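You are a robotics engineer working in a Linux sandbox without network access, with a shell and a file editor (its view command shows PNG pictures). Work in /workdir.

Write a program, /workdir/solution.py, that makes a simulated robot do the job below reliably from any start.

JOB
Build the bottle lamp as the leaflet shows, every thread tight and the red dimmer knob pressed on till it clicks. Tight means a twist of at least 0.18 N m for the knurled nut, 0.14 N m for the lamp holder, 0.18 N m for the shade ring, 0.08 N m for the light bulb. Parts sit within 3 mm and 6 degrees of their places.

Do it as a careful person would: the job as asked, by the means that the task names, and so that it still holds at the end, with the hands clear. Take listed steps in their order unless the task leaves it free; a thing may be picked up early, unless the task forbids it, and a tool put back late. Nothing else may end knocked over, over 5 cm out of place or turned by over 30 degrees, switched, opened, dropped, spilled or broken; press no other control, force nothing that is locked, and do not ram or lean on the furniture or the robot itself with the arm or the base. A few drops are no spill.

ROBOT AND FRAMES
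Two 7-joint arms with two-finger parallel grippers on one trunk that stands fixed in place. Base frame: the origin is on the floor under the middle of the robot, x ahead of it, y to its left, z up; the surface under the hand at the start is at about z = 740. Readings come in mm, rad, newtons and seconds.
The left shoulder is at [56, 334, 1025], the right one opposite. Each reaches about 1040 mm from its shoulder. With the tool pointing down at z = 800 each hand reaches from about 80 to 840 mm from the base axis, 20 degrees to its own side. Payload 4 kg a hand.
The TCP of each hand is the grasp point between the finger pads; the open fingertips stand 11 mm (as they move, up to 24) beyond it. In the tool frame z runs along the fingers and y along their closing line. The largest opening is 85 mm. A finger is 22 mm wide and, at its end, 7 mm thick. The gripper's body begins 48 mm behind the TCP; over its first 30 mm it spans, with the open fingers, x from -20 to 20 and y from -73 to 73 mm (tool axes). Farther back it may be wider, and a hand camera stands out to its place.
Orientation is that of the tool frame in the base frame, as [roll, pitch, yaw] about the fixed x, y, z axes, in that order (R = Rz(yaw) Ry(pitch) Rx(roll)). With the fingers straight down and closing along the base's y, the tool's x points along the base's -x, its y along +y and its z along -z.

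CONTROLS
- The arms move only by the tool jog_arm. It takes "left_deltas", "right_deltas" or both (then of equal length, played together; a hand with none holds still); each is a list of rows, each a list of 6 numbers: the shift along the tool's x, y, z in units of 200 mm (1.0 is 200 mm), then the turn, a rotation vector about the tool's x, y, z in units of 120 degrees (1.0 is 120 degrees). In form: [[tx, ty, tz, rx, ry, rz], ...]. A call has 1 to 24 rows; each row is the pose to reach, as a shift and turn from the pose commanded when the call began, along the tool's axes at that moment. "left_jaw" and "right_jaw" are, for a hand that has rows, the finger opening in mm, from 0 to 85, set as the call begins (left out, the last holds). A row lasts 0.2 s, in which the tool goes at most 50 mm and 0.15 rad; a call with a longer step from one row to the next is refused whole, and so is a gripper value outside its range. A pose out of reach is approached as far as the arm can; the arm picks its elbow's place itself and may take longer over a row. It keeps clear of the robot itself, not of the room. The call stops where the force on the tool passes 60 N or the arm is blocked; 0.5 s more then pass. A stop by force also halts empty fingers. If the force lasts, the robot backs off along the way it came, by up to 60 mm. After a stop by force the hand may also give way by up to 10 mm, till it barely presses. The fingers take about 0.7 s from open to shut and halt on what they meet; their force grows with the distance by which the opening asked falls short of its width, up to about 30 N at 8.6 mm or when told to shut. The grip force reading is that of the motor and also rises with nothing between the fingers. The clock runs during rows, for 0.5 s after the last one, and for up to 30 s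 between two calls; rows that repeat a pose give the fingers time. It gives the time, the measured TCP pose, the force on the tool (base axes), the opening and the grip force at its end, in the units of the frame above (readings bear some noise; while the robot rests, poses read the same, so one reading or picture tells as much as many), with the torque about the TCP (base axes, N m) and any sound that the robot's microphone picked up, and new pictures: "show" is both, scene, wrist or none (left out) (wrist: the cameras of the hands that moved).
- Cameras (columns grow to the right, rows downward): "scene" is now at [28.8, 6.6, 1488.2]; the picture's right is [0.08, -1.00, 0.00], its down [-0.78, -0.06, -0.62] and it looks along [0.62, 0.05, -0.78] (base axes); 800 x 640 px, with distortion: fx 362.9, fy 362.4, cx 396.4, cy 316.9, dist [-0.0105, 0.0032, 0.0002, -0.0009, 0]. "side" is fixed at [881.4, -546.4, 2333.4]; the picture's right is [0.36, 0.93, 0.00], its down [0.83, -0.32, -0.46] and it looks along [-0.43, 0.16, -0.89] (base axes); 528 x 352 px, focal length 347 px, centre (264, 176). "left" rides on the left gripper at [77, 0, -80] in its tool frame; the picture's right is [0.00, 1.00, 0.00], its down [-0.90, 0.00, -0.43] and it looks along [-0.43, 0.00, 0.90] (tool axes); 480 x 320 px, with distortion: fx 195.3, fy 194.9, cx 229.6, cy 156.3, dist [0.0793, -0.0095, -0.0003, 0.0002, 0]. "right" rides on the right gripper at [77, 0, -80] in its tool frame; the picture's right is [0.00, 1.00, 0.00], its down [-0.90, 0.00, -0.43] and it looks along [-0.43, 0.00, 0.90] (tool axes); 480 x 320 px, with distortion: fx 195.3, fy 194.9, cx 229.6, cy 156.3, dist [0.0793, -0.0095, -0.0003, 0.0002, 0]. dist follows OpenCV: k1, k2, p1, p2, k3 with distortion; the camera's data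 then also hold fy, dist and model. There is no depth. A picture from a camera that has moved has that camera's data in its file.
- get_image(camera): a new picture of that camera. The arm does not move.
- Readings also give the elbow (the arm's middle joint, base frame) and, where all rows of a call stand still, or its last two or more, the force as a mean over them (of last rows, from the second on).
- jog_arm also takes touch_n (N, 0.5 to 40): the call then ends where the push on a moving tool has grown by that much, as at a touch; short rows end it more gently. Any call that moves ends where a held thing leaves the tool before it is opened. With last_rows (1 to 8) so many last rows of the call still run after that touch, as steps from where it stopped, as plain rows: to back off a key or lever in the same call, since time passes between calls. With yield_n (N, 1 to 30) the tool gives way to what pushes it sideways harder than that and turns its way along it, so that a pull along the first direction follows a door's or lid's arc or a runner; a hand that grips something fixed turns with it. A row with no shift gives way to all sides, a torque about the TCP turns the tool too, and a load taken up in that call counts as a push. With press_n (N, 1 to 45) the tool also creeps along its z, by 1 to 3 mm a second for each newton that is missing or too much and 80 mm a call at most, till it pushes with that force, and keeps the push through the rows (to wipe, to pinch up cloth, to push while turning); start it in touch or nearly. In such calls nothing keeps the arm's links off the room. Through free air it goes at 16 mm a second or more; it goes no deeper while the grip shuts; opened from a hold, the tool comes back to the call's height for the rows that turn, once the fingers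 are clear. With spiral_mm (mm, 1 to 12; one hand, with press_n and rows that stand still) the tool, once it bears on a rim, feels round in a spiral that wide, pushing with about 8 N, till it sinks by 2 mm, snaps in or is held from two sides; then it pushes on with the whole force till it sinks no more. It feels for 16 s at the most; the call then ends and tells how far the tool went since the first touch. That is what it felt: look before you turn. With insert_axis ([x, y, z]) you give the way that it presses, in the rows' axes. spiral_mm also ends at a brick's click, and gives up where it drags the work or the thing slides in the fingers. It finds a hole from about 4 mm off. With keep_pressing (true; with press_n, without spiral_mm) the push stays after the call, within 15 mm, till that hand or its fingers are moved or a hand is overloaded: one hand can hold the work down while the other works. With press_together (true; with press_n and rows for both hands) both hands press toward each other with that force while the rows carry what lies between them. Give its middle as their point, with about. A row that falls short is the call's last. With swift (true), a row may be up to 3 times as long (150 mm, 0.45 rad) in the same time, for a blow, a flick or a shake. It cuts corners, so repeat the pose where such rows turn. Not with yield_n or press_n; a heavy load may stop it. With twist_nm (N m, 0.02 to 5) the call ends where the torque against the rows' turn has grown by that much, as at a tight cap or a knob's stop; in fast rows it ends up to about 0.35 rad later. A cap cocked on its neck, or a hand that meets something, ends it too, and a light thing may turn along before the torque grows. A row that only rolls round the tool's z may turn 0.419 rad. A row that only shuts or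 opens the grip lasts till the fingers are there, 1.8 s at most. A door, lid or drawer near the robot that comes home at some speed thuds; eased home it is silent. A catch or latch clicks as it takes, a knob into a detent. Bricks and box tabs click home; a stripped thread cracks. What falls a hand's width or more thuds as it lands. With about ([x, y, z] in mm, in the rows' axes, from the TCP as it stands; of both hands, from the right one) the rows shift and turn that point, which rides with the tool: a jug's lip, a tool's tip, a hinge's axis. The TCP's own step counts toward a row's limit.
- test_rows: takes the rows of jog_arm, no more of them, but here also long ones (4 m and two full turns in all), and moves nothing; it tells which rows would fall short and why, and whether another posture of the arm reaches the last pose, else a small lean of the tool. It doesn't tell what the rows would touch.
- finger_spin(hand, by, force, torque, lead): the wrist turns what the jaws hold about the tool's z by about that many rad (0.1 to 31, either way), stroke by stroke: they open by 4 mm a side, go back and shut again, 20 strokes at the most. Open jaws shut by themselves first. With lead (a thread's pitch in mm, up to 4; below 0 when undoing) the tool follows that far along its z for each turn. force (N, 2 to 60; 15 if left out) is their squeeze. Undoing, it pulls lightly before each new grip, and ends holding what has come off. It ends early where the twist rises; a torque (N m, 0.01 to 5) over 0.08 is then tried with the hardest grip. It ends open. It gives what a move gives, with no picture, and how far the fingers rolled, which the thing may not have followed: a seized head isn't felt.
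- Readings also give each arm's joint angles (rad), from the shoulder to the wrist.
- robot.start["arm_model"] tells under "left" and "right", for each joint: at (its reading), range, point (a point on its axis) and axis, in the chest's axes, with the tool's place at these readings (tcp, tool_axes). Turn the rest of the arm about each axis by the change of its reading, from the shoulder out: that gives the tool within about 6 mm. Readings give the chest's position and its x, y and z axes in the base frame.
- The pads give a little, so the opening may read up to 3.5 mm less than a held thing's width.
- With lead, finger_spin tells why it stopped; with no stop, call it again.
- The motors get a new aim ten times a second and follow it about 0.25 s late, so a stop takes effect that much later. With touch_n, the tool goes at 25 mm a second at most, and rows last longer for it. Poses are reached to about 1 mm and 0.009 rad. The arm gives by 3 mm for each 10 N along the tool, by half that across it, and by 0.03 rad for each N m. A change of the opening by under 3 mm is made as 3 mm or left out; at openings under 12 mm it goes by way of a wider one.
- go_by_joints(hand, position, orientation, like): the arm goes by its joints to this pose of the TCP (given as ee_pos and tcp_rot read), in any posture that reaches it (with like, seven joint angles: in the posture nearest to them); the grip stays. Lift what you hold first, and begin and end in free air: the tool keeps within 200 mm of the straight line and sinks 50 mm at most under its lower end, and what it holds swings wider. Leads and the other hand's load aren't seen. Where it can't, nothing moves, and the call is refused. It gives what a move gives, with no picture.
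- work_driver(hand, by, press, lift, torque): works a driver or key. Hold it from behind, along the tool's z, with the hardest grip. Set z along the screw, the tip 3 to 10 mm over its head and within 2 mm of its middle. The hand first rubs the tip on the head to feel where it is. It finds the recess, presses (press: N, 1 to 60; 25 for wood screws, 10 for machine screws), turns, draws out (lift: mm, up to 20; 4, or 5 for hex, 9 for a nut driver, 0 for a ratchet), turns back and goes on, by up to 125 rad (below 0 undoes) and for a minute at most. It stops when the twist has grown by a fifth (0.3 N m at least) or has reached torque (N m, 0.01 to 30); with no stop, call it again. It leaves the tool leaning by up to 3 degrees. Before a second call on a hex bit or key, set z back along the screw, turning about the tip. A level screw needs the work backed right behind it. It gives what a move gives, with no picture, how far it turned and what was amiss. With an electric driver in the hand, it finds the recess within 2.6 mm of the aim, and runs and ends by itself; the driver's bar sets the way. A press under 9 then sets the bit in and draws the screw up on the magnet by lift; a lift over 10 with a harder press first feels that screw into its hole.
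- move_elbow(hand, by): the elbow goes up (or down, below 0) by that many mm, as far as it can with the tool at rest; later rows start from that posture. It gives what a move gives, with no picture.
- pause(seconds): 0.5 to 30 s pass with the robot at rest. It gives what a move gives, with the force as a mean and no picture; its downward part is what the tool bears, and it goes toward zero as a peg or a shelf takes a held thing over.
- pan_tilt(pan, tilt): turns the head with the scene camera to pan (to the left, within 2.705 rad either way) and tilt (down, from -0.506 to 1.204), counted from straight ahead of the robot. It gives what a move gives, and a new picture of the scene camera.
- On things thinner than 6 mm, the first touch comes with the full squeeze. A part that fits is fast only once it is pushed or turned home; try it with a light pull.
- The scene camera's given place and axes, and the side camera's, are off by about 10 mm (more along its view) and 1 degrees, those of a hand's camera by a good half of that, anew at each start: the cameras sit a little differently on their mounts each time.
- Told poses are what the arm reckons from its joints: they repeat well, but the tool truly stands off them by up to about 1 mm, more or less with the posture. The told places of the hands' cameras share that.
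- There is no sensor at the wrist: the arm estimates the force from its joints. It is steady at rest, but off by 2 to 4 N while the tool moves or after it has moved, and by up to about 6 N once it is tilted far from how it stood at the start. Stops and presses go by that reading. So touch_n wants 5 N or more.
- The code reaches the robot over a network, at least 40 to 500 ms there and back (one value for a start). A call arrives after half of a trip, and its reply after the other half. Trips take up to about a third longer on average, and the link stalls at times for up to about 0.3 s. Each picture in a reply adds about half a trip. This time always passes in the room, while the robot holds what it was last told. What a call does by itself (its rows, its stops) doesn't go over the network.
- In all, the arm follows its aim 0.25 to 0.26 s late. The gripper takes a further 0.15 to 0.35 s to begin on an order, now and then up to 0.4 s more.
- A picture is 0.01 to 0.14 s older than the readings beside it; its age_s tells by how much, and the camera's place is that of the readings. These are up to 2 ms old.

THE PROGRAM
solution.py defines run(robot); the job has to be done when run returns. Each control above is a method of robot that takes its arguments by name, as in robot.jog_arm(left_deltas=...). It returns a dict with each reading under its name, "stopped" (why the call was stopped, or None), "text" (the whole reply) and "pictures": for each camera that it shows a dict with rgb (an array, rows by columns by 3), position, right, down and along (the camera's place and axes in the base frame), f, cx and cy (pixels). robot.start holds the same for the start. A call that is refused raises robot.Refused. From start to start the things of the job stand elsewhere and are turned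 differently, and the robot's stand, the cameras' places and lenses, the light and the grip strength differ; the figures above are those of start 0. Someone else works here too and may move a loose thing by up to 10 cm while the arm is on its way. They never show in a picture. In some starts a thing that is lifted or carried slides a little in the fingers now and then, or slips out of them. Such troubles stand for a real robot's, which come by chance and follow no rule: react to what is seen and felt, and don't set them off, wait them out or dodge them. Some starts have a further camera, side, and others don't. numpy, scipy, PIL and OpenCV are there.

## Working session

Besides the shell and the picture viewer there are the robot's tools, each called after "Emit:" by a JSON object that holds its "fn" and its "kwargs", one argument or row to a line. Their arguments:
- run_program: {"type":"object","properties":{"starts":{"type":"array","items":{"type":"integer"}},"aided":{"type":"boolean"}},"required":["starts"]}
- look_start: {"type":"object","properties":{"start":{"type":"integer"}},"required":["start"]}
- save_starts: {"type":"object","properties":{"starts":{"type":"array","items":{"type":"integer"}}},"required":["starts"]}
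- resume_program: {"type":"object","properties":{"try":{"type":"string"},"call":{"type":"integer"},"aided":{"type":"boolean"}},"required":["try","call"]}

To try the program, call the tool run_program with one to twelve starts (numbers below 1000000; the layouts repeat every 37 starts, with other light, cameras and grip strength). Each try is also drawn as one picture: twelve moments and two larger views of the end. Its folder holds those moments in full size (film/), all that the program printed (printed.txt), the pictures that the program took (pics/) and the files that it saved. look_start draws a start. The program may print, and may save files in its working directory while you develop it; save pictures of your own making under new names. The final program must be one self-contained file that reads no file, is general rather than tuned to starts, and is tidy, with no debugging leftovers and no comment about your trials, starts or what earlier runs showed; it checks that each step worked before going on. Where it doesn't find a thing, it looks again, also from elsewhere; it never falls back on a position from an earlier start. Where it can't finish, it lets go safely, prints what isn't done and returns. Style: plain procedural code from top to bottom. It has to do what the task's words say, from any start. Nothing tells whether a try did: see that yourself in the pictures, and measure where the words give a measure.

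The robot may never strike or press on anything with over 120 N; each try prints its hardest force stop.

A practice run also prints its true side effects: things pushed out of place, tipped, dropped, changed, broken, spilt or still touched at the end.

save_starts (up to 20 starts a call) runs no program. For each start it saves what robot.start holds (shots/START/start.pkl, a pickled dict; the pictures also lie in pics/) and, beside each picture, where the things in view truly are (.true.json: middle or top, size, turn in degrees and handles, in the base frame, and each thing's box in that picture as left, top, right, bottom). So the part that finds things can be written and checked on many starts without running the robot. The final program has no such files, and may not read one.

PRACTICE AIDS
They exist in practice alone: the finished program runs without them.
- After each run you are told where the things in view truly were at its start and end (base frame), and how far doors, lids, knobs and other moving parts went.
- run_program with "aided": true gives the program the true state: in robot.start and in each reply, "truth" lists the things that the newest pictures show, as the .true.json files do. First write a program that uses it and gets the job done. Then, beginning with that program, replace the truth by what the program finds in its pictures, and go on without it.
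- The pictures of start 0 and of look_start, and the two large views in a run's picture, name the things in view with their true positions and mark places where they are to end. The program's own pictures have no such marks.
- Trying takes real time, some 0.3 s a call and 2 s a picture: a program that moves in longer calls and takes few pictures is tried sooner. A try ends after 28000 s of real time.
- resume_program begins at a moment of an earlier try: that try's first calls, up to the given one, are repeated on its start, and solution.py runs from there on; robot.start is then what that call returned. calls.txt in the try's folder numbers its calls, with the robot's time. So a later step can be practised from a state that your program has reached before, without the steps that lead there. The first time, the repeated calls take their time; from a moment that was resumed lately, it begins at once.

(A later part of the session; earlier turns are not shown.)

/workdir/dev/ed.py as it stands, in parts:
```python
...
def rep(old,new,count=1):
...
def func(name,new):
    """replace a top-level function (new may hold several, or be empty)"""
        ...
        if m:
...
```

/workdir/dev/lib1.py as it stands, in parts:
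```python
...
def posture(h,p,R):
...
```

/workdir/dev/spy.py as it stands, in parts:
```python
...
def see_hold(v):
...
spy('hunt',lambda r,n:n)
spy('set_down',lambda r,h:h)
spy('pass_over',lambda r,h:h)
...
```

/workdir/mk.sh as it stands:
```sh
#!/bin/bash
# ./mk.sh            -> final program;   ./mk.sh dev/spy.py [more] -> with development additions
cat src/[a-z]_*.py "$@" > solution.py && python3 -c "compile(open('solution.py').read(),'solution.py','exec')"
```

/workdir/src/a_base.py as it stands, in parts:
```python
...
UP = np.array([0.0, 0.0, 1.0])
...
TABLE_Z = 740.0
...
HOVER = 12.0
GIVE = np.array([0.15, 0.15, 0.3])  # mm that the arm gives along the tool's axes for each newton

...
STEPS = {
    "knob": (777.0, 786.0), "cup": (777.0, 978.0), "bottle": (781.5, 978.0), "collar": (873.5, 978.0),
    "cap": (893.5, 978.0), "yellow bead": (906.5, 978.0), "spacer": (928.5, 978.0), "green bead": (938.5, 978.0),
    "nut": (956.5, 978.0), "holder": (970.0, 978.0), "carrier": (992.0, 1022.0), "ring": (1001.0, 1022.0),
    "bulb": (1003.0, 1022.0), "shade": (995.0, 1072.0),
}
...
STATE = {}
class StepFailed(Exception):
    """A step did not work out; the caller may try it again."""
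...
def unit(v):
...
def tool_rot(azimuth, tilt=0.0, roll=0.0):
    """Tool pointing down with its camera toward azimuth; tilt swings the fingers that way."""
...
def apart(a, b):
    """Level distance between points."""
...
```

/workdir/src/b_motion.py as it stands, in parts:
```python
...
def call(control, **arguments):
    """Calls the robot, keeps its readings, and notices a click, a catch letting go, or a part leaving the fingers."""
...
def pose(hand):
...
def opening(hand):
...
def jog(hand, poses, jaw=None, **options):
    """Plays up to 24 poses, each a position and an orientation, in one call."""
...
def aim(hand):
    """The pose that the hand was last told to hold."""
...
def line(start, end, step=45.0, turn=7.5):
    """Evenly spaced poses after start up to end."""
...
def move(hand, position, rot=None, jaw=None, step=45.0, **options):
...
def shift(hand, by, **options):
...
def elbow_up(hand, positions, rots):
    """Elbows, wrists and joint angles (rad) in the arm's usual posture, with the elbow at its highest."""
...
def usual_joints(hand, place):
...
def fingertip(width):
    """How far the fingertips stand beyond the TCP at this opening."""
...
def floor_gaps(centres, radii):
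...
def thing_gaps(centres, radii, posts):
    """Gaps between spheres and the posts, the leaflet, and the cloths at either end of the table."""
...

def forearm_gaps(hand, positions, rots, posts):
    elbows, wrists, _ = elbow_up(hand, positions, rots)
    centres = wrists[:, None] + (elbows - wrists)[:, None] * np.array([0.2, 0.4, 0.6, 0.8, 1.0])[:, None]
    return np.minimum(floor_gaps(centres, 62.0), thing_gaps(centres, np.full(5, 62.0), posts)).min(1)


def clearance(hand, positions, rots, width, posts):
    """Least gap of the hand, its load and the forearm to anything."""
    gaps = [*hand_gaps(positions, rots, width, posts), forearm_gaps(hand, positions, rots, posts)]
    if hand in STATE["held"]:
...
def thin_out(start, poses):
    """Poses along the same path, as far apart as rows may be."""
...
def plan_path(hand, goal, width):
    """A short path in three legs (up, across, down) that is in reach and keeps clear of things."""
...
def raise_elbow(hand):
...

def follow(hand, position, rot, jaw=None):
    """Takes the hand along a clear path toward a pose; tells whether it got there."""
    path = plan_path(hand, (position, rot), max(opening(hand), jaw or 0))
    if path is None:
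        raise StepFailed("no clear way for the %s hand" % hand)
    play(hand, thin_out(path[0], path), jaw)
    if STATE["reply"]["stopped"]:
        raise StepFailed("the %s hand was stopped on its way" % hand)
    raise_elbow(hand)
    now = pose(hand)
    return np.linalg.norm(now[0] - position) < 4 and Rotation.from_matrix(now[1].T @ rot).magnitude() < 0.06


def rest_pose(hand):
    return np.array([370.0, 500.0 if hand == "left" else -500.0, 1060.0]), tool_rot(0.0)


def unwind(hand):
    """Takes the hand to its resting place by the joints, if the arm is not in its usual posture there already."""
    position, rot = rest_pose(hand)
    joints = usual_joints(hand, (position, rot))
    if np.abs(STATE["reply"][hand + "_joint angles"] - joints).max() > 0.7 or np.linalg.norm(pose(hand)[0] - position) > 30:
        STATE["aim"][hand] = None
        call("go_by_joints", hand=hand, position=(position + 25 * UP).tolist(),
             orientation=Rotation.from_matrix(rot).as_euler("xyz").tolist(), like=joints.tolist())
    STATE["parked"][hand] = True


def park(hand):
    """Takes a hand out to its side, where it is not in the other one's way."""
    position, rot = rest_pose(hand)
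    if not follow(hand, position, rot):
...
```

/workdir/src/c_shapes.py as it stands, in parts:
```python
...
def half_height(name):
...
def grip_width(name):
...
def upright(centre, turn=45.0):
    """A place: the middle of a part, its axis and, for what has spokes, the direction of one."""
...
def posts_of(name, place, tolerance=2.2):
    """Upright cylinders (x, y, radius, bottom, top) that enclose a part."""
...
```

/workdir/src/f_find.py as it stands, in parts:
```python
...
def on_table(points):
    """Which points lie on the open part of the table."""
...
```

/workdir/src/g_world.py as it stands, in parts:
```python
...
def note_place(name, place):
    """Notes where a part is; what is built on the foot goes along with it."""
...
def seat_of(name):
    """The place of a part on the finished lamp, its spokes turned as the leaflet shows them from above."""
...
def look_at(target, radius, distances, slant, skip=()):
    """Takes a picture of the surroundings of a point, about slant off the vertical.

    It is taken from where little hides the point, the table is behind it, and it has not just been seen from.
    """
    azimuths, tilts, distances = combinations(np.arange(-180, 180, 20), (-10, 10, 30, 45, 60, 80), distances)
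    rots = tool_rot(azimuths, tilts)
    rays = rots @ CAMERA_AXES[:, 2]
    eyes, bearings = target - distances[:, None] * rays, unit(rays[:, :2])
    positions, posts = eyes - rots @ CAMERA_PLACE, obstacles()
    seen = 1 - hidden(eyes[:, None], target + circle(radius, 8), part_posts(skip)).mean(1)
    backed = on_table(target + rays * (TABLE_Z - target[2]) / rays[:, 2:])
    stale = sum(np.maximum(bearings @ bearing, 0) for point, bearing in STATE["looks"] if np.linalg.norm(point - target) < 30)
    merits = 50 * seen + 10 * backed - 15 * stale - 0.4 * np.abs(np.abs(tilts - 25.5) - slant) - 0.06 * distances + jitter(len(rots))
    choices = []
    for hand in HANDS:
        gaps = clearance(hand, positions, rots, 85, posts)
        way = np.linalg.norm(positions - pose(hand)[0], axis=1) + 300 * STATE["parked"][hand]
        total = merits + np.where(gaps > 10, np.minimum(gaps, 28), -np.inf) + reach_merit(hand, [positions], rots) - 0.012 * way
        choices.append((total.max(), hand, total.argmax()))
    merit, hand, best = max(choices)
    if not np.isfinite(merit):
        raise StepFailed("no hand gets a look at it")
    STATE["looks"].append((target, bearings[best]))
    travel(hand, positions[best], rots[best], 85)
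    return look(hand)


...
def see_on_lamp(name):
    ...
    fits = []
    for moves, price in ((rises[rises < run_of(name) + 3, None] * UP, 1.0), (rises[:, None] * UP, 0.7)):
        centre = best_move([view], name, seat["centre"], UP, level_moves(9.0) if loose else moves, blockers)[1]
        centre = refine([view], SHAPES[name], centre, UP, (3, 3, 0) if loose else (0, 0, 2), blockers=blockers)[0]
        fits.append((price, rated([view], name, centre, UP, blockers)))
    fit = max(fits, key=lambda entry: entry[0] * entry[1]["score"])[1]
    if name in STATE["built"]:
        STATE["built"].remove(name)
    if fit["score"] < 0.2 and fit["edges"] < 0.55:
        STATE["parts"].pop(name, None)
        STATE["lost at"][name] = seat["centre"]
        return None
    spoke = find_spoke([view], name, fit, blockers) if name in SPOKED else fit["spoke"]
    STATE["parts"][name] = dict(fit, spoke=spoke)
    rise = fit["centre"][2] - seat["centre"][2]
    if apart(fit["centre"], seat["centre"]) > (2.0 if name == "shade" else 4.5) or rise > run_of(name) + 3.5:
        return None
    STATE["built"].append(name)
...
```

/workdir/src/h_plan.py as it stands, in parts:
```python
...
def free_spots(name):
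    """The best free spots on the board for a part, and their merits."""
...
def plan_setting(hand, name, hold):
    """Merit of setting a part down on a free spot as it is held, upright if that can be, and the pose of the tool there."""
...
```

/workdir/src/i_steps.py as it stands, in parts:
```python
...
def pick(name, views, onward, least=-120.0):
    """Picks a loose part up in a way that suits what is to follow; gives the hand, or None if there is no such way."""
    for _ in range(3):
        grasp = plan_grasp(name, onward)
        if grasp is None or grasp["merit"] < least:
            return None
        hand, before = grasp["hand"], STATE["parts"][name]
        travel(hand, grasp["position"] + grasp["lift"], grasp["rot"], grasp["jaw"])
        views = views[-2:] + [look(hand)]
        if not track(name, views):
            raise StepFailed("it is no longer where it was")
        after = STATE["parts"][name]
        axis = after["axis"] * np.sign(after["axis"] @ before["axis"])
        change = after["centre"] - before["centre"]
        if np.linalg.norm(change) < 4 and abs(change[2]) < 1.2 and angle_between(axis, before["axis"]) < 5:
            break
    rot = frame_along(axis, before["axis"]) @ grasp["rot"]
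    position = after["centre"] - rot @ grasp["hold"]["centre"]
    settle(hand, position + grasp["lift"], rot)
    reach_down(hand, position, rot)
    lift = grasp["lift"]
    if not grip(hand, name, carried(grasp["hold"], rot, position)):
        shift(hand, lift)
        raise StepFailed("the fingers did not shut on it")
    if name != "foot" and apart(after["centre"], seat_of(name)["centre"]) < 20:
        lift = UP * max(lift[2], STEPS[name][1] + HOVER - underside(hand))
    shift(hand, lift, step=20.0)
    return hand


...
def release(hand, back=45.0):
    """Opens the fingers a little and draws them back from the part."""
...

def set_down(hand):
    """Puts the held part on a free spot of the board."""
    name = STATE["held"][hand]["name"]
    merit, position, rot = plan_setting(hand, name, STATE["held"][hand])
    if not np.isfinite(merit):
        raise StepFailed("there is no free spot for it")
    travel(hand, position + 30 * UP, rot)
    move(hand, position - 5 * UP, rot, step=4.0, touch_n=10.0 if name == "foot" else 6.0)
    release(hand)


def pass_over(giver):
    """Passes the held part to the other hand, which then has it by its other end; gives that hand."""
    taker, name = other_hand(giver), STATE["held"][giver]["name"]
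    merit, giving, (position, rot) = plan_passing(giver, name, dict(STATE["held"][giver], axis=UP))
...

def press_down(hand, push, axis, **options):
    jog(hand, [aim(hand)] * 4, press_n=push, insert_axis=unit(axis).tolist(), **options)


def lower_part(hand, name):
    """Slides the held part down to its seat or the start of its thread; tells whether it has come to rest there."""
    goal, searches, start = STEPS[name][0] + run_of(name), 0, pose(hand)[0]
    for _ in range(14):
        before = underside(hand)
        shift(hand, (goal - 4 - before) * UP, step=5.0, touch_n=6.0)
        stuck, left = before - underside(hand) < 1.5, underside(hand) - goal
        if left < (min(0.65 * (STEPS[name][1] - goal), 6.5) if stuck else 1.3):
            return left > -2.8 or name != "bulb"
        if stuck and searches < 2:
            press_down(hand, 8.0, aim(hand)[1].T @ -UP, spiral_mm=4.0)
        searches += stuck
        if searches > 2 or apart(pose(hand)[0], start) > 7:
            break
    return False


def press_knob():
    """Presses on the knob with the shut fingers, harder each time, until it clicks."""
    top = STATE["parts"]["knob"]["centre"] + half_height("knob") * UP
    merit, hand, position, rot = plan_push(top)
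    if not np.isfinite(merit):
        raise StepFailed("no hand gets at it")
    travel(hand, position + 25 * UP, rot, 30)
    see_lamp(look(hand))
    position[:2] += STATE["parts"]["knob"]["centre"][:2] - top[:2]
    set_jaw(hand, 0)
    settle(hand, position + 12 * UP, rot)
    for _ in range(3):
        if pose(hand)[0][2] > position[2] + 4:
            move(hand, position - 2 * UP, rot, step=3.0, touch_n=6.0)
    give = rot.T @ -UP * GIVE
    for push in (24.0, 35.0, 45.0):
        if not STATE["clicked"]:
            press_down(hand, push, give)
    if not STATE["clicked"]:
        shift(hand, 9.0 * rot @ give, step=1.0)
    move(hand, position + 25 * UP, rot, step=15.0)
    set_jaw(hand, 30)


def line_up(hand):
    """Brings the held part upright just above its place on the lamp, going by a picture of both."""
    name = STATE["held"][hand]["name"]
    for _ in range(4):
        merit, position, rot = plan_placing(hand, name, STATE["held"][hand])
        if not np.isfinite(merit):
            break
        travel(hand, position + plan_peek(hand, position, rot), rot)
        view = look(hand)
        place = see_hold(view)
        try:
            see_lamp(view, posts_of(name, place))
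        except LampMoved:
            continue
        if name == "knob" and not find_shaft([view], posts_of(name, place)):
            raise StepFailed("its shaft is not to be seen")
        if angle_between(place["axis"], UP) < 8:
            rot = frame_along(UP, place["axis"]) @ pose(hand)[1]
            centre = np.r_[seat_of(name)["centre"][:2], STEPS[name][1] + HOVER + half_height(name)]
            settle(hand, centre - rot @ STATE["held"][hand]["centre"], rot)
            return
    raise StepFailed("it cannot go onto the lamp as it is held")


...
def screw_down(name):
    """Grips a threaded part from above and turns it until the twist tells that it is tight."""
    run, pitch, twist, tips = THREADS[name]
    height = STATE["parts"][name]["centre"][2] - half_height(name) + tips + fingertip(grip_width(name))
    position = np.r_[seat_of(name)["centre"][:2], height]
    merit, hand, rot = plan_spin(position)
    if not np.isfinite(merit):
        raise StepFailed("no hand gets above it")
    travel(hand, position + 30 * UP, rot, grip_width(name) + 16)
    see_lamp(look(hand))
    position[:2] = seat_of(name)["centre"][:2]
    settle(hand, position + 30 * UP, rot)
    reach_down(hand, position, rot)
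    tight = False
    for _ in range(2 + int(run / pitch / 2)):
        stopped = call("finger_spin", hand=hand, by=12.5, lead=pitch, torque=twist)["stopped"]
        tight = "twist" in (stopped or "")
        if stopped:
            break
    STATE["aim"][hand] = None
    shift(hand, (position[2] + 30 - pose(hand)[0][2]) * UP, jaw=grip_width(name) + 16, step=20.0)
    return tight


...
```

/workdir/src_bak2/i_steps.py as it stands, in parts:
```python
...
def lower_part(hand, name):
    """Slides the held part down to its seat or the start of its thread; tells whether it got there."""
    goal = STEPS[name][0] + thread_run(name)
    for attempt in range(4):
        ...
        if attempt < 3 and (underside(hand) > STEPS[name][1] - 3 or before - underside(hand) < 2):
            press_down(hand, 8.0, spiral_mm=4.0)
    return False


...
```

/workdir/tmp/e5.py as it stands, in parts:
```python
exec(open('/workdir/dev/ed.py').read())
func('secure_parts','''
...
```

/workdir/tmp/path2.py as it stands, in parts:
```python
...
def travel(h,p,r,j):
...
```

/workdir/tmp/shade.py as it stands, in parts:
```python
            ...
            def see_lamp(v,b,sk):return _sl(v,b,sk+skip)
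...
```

```bash
cd /workdir && export OMP_NUM_THREADS=1 OPENBLAS_NUM_THREADS=1 && rm -rf src_bak4 && cp -r src src_bak4 && cat > tmp/e1.py <<'E'
exec(open('/workdir/dev/ed.py').read())
# looks
rep("""    backed = on_table(target + rays * (TABLE_Z - target[2]) / rays[:, 2:])
""","""    backed = on_table(target + rays * (TABLE_Z - target[2]) / rays[:, 2:]) | (slant > 45)
""")
rep("""        way = np.linalg.norm(positions - pose(hand)[0], axis=1) + 300 * STATE["parked"][hand]
""","""        turns = np.abs(elbow_up(hand, positions, rots)[2] - usual_joints(hand, pose(hand))).max(1)
        way = np.linalg.norm(positions - pose(hand)[0], axis=1) + 100 * turns + 300 * STATE["parked"][hand]
""")
rep("""    if fit["score"] < 0.2 and fit["edges"] < 0.55:
""","""    if fit["score"] < (0.1 if fit["edges"] > 0.42 else 0.27):
""")
rep("""apart(after["centre"], seat_of(name)["centre"]) < 20:""","""apart(after["centre"], STATE["parts"]["foot"]["centre"]) < 20:""")
# forearm
func('forearm_gaps','''
def forearm_gaps(hand, positions, rots, posts):
    """Least gap of the forearm, allowing for an elbow that has swung some way to either side."""
    elbows, wrists, _ = elbow_up(hand, positions, rots)
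    aside = unit(np.cross(wrists - STATE["arms"][hand]["shoulder"], UP))
    elbows = elbows[:, None] + 110 * aside[:, None] * np.array([-1, 0, 1])[:, None] - 25 * UP
    centres = np.hstack([wrists[:, None] + share * (elbows - wrists[:, None]) for share in (0.2, 0.4, 0.6, 0.8)])
    return np.minimum(floor_gaps(centres, 62.0), thing_gaps(centres, np.full(12, 62.0), posts)).min(1)
''')
func('follow','''
def follow(hand, position, rot, jaw=None):
    """Takes the hand along a clear path toward a pose, raising the elbow as it sinks; tells whether it got there."""
    path = plan_path(hand, (position, rot), max(opening(hand), jaw or 0))
    if path is None:
        raise StepFailed("no clear way for the %s hand" % hand)
    rows = thin_out(path[0], path)
    cuts = np.linspace(0, len(rows) - 4, 2 + len(rows) // 18).astype(int) if len(rows) > 8 else [0]
    for first, last in zip(cuts, [*cuts[1:], len(rows)]):
        raise_elbow(hand)
        jog(hand, line(aim(hand), rows[first], 48.0, 8.2) + rows[first + 1:last], jaw)
        if STATE["reply"]["stopped"]:
            raise StepFailed("the %s hand was stopped on its way" % hand)
        if np.linalg.norm(pose(hand)[0] - rows[last - 1][0]) > (25 if last < len(rows) else 6):
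            return False
    return Rotation.from_matrix(pose(hand)[1].T @ rot).magnitude() < 0.06
''')
func('unwind','''
def unwind(hand):
    """Takes the hand to its resting place by the joints, if it is not there yet or the arm is twisted out of its usual posture."""
    position, rot = rest_pose(hand)
    joints = usual_joints(hand, (position, rot))
    if np.abs(STATE["reply"][hand + "_joint angles"] - joints).max() > 1.3 or np.linalg.norm(pose(hand)[0] - position) > 30:
        STATE["aim"][hand] = None
        try:
            call("go_by_joints", hand=hand, position=(position + 25 * UP).tolist(),
                 orientation=Rotation.from_matrix(rot).as_euler("xyz").tolist(), like=joints.tolist())
        except STATE["robot"].Refused:
            move(hand, position)
    STATE["parked"][hand] = True
''')
# knob
rep("""    give = rot.T @ -UP * GIVE
    for push in (24.0, 35.0, 45.0):
        if not STATE["clicked"]:
            press_down(hand, push, give)
    if not STATE["clicked"]:
        shift(hand, 9.0 * rot @ give, step=1.0)
""","""    for push in (15.0, 24.0, 32.0, 39.0, 45.0, 45.0):
        if not STATE["clicked"]:
            press_down(hand, push, GIVE * np.array(STATE["reply"][hand + "_contact_force"]) * [1, 1, 0])
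    if not STATE["clicked"]:
        shift(hand, -2.0 * UP, step=1.0)
""")
func('press_down','''
def press_down(hand, push, aside=0 * UP, **options):
    position, rot = aim(hand)
    jog(hand, [(position + aside, rot)] * 4, press_n=push, insert_axis=(rot.T @ -UP).tolist(), **options)
''')
rep("press_down(hand, 8.0, aim(hand)[1].T @ -UP, spiral_mm=4.0)","press_down(hand, 8.0, spiral_mm=4.0)")
rep("GIVE = np.array([0.15, 0.15, 0.3])  # mm that the arm gives along the tool's axes for each newton","GIVE = 0.15  # mm that the arm gives sideways for each newton")
rep('"""Presses on the knob with the shut fingers, harder each time, until it clicks."""','"""Presses on the knob with the shut fingers, harder each time and giving way sideways, until it clicks."""')
# screwing
rep("""    tight = False
    for _ in range(2 + int(run / pitch / 2)):
        stopped = call("finger_spin", hand=hand, by=12.5, lead=pitch, torque=twist)["stopped"]
        tight = "twist" in (stopped or "")
        if stopped:
            break
    STATE["aim"][hand] = None
    shift(hand, (position[2] + 30 - pose(hand)[0][2]) * UP, jaw=grip_width(name) + 16, step=20.0)
    return tight
""","""    for turns in range(1, 4 + int(run / pitch)):
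        stopped = call("finger_spin", hand=hand, by=6.25, lead=pitch, torque=twist)["stopped"]
        STATE["aim"][hand] = None
        if stopped:
            break
        creep = pose(hand)[0][2] - (position[2] - min(turns * pitch, rise))
        if abs(creep) > 1.0:
            shift(hand, -creep * UP)
    shift(hand, (position[2] + 30 - pose(hand)[0][2]) * UP, jaw=grip_width(name) + 16, step=20.0)
    return "twist" in (stopped or "")
""")
rep("""    height = STATE["parts"][name]["centre"][2] - half_height(name) + tips + fingertip(grip_width(name))
    position = np.r_[seat_of(name)["centre"][:2], height]
""","""    rise = STATE["parts"][name]["centre"][2] - seat_of(name)["centre"][2]
    position = np.r_[seat_of(name)["centre"][:2], STEPS[name][0] + rise + tips + fingertip(grip_width(name))]
""")
# lamp blend
rep("""        place = see_hold(view)
        try:
            see_lamp(view, posts_of(name, place))
        except LampMoved:
            continue
""","""        place, before = see_hold(view), STATE["parts"]["foot"]["centre"]
        try:
            see_lamp(view, posts_of(name, place))
        except LampMoved:
            continue
        if name == "shade" and apart(before, STATE["parts"]["foot"]["centre"]) < 3.5:
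            note_place("foot", upright((before + STATE["parts"]["foot"]["centre"]) / 2))
""")
# last resort
func('set_down','''
def set_down(hand):
    """Puts the held part on a free spot of the board; if it cannot be set down square, it is let go touching the board."""
    hold = STATE["held"][hand]
    name = hold["name"]
    merit, position, rot = plan_setting(hand, name, hold)
    if not np.isfinite(merit) or STATE["setbacks"] > 6:
        rot, spots = tool_rot(0.0), free_spots(name)[0]
        position = spots[apart(spots, rest_pose(hand)[0]).argmin()] - rot @ hold["centre"] * [1, 1, 0]
        position[2] += max(fingertip(0), (hold["spheres"][:, 2] + hold["spheres"][:, 3]).max())
    travel(hand, position + 30 * UP, rot)
    move(hand, position - 5 * UP, rot, step=4.0, touch_n=10.0 if name == "foot" else 6.0)
    release(hand)
''')
E
python3 tmp/e1.py && ./mk.sh dev/spy.py && cat dev/smoke.py && python3 dev/smoke.py
```

```text
# mock robot: moves ideally, hands out the pictures of an earlier run in order; stops after the survey and the foot
import sys,os,pickle,runpy,numpy as np
from scipy.spatial.transform import Rotation as R
os.makedirs('/tmp/smoke',exist_ok=True);os.chdir('/tmp/smoke')
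L=pickle.load(open('/workdir/runs/018_start9/log.pkl','rb'))
class Stop(BaseException):pass
class Robot:
    class Refused(Exception):pass
    start=pickle.load(open('/workdir/shots/9/start.pkl','rb'))
    def __init__(s):s.r=dict(s.start,text='',stopped=None);s.k=0
    def put(s,h,p,r):s.r=dict(s.r,**{h+'_ee_pos':list(p),h+'_tcp_rot':list(R.from_matrix(r).as_euler('xyz'))});return s.r
    def jog_arm(s,**a):
        h='left' if 'left_deltas' in a else 'right';d=np.array(a[h+'_deltas'][-1]);r=R.from_euler('xyz',s.r[h+'_tcp_rot']).as_matrix()
        if h+'_jaw' in a:s.r=dict(s.r,**{h+'_grip_width':a[h+'_jaw']})
        return s.put(h,s.r[h+'_ee_pos']+r@d[:3]*200,r@R.from_rotvec(d[3:]*np.radians(120)).as_matrix())
    def go_by_joints(s,hand,position,orientation,like):return s.put(hand,position,R.from_euler('xyz',orientation).as_matrix())
    def move_elbow(s,**a):return s.r
    def get_image(s,camera):
        if s.k>=11:raise Stop
        e=L[s.k];s.k+=1;return dict(s.put(camera,*e['pose']),pictures={camera:e['pic']})
try:runpy.run_path('/workdir/solution.py')['run'](Robot())
except Stop:print('smoke ok')
0 robot time 0, cpu 31
smoke ok
```

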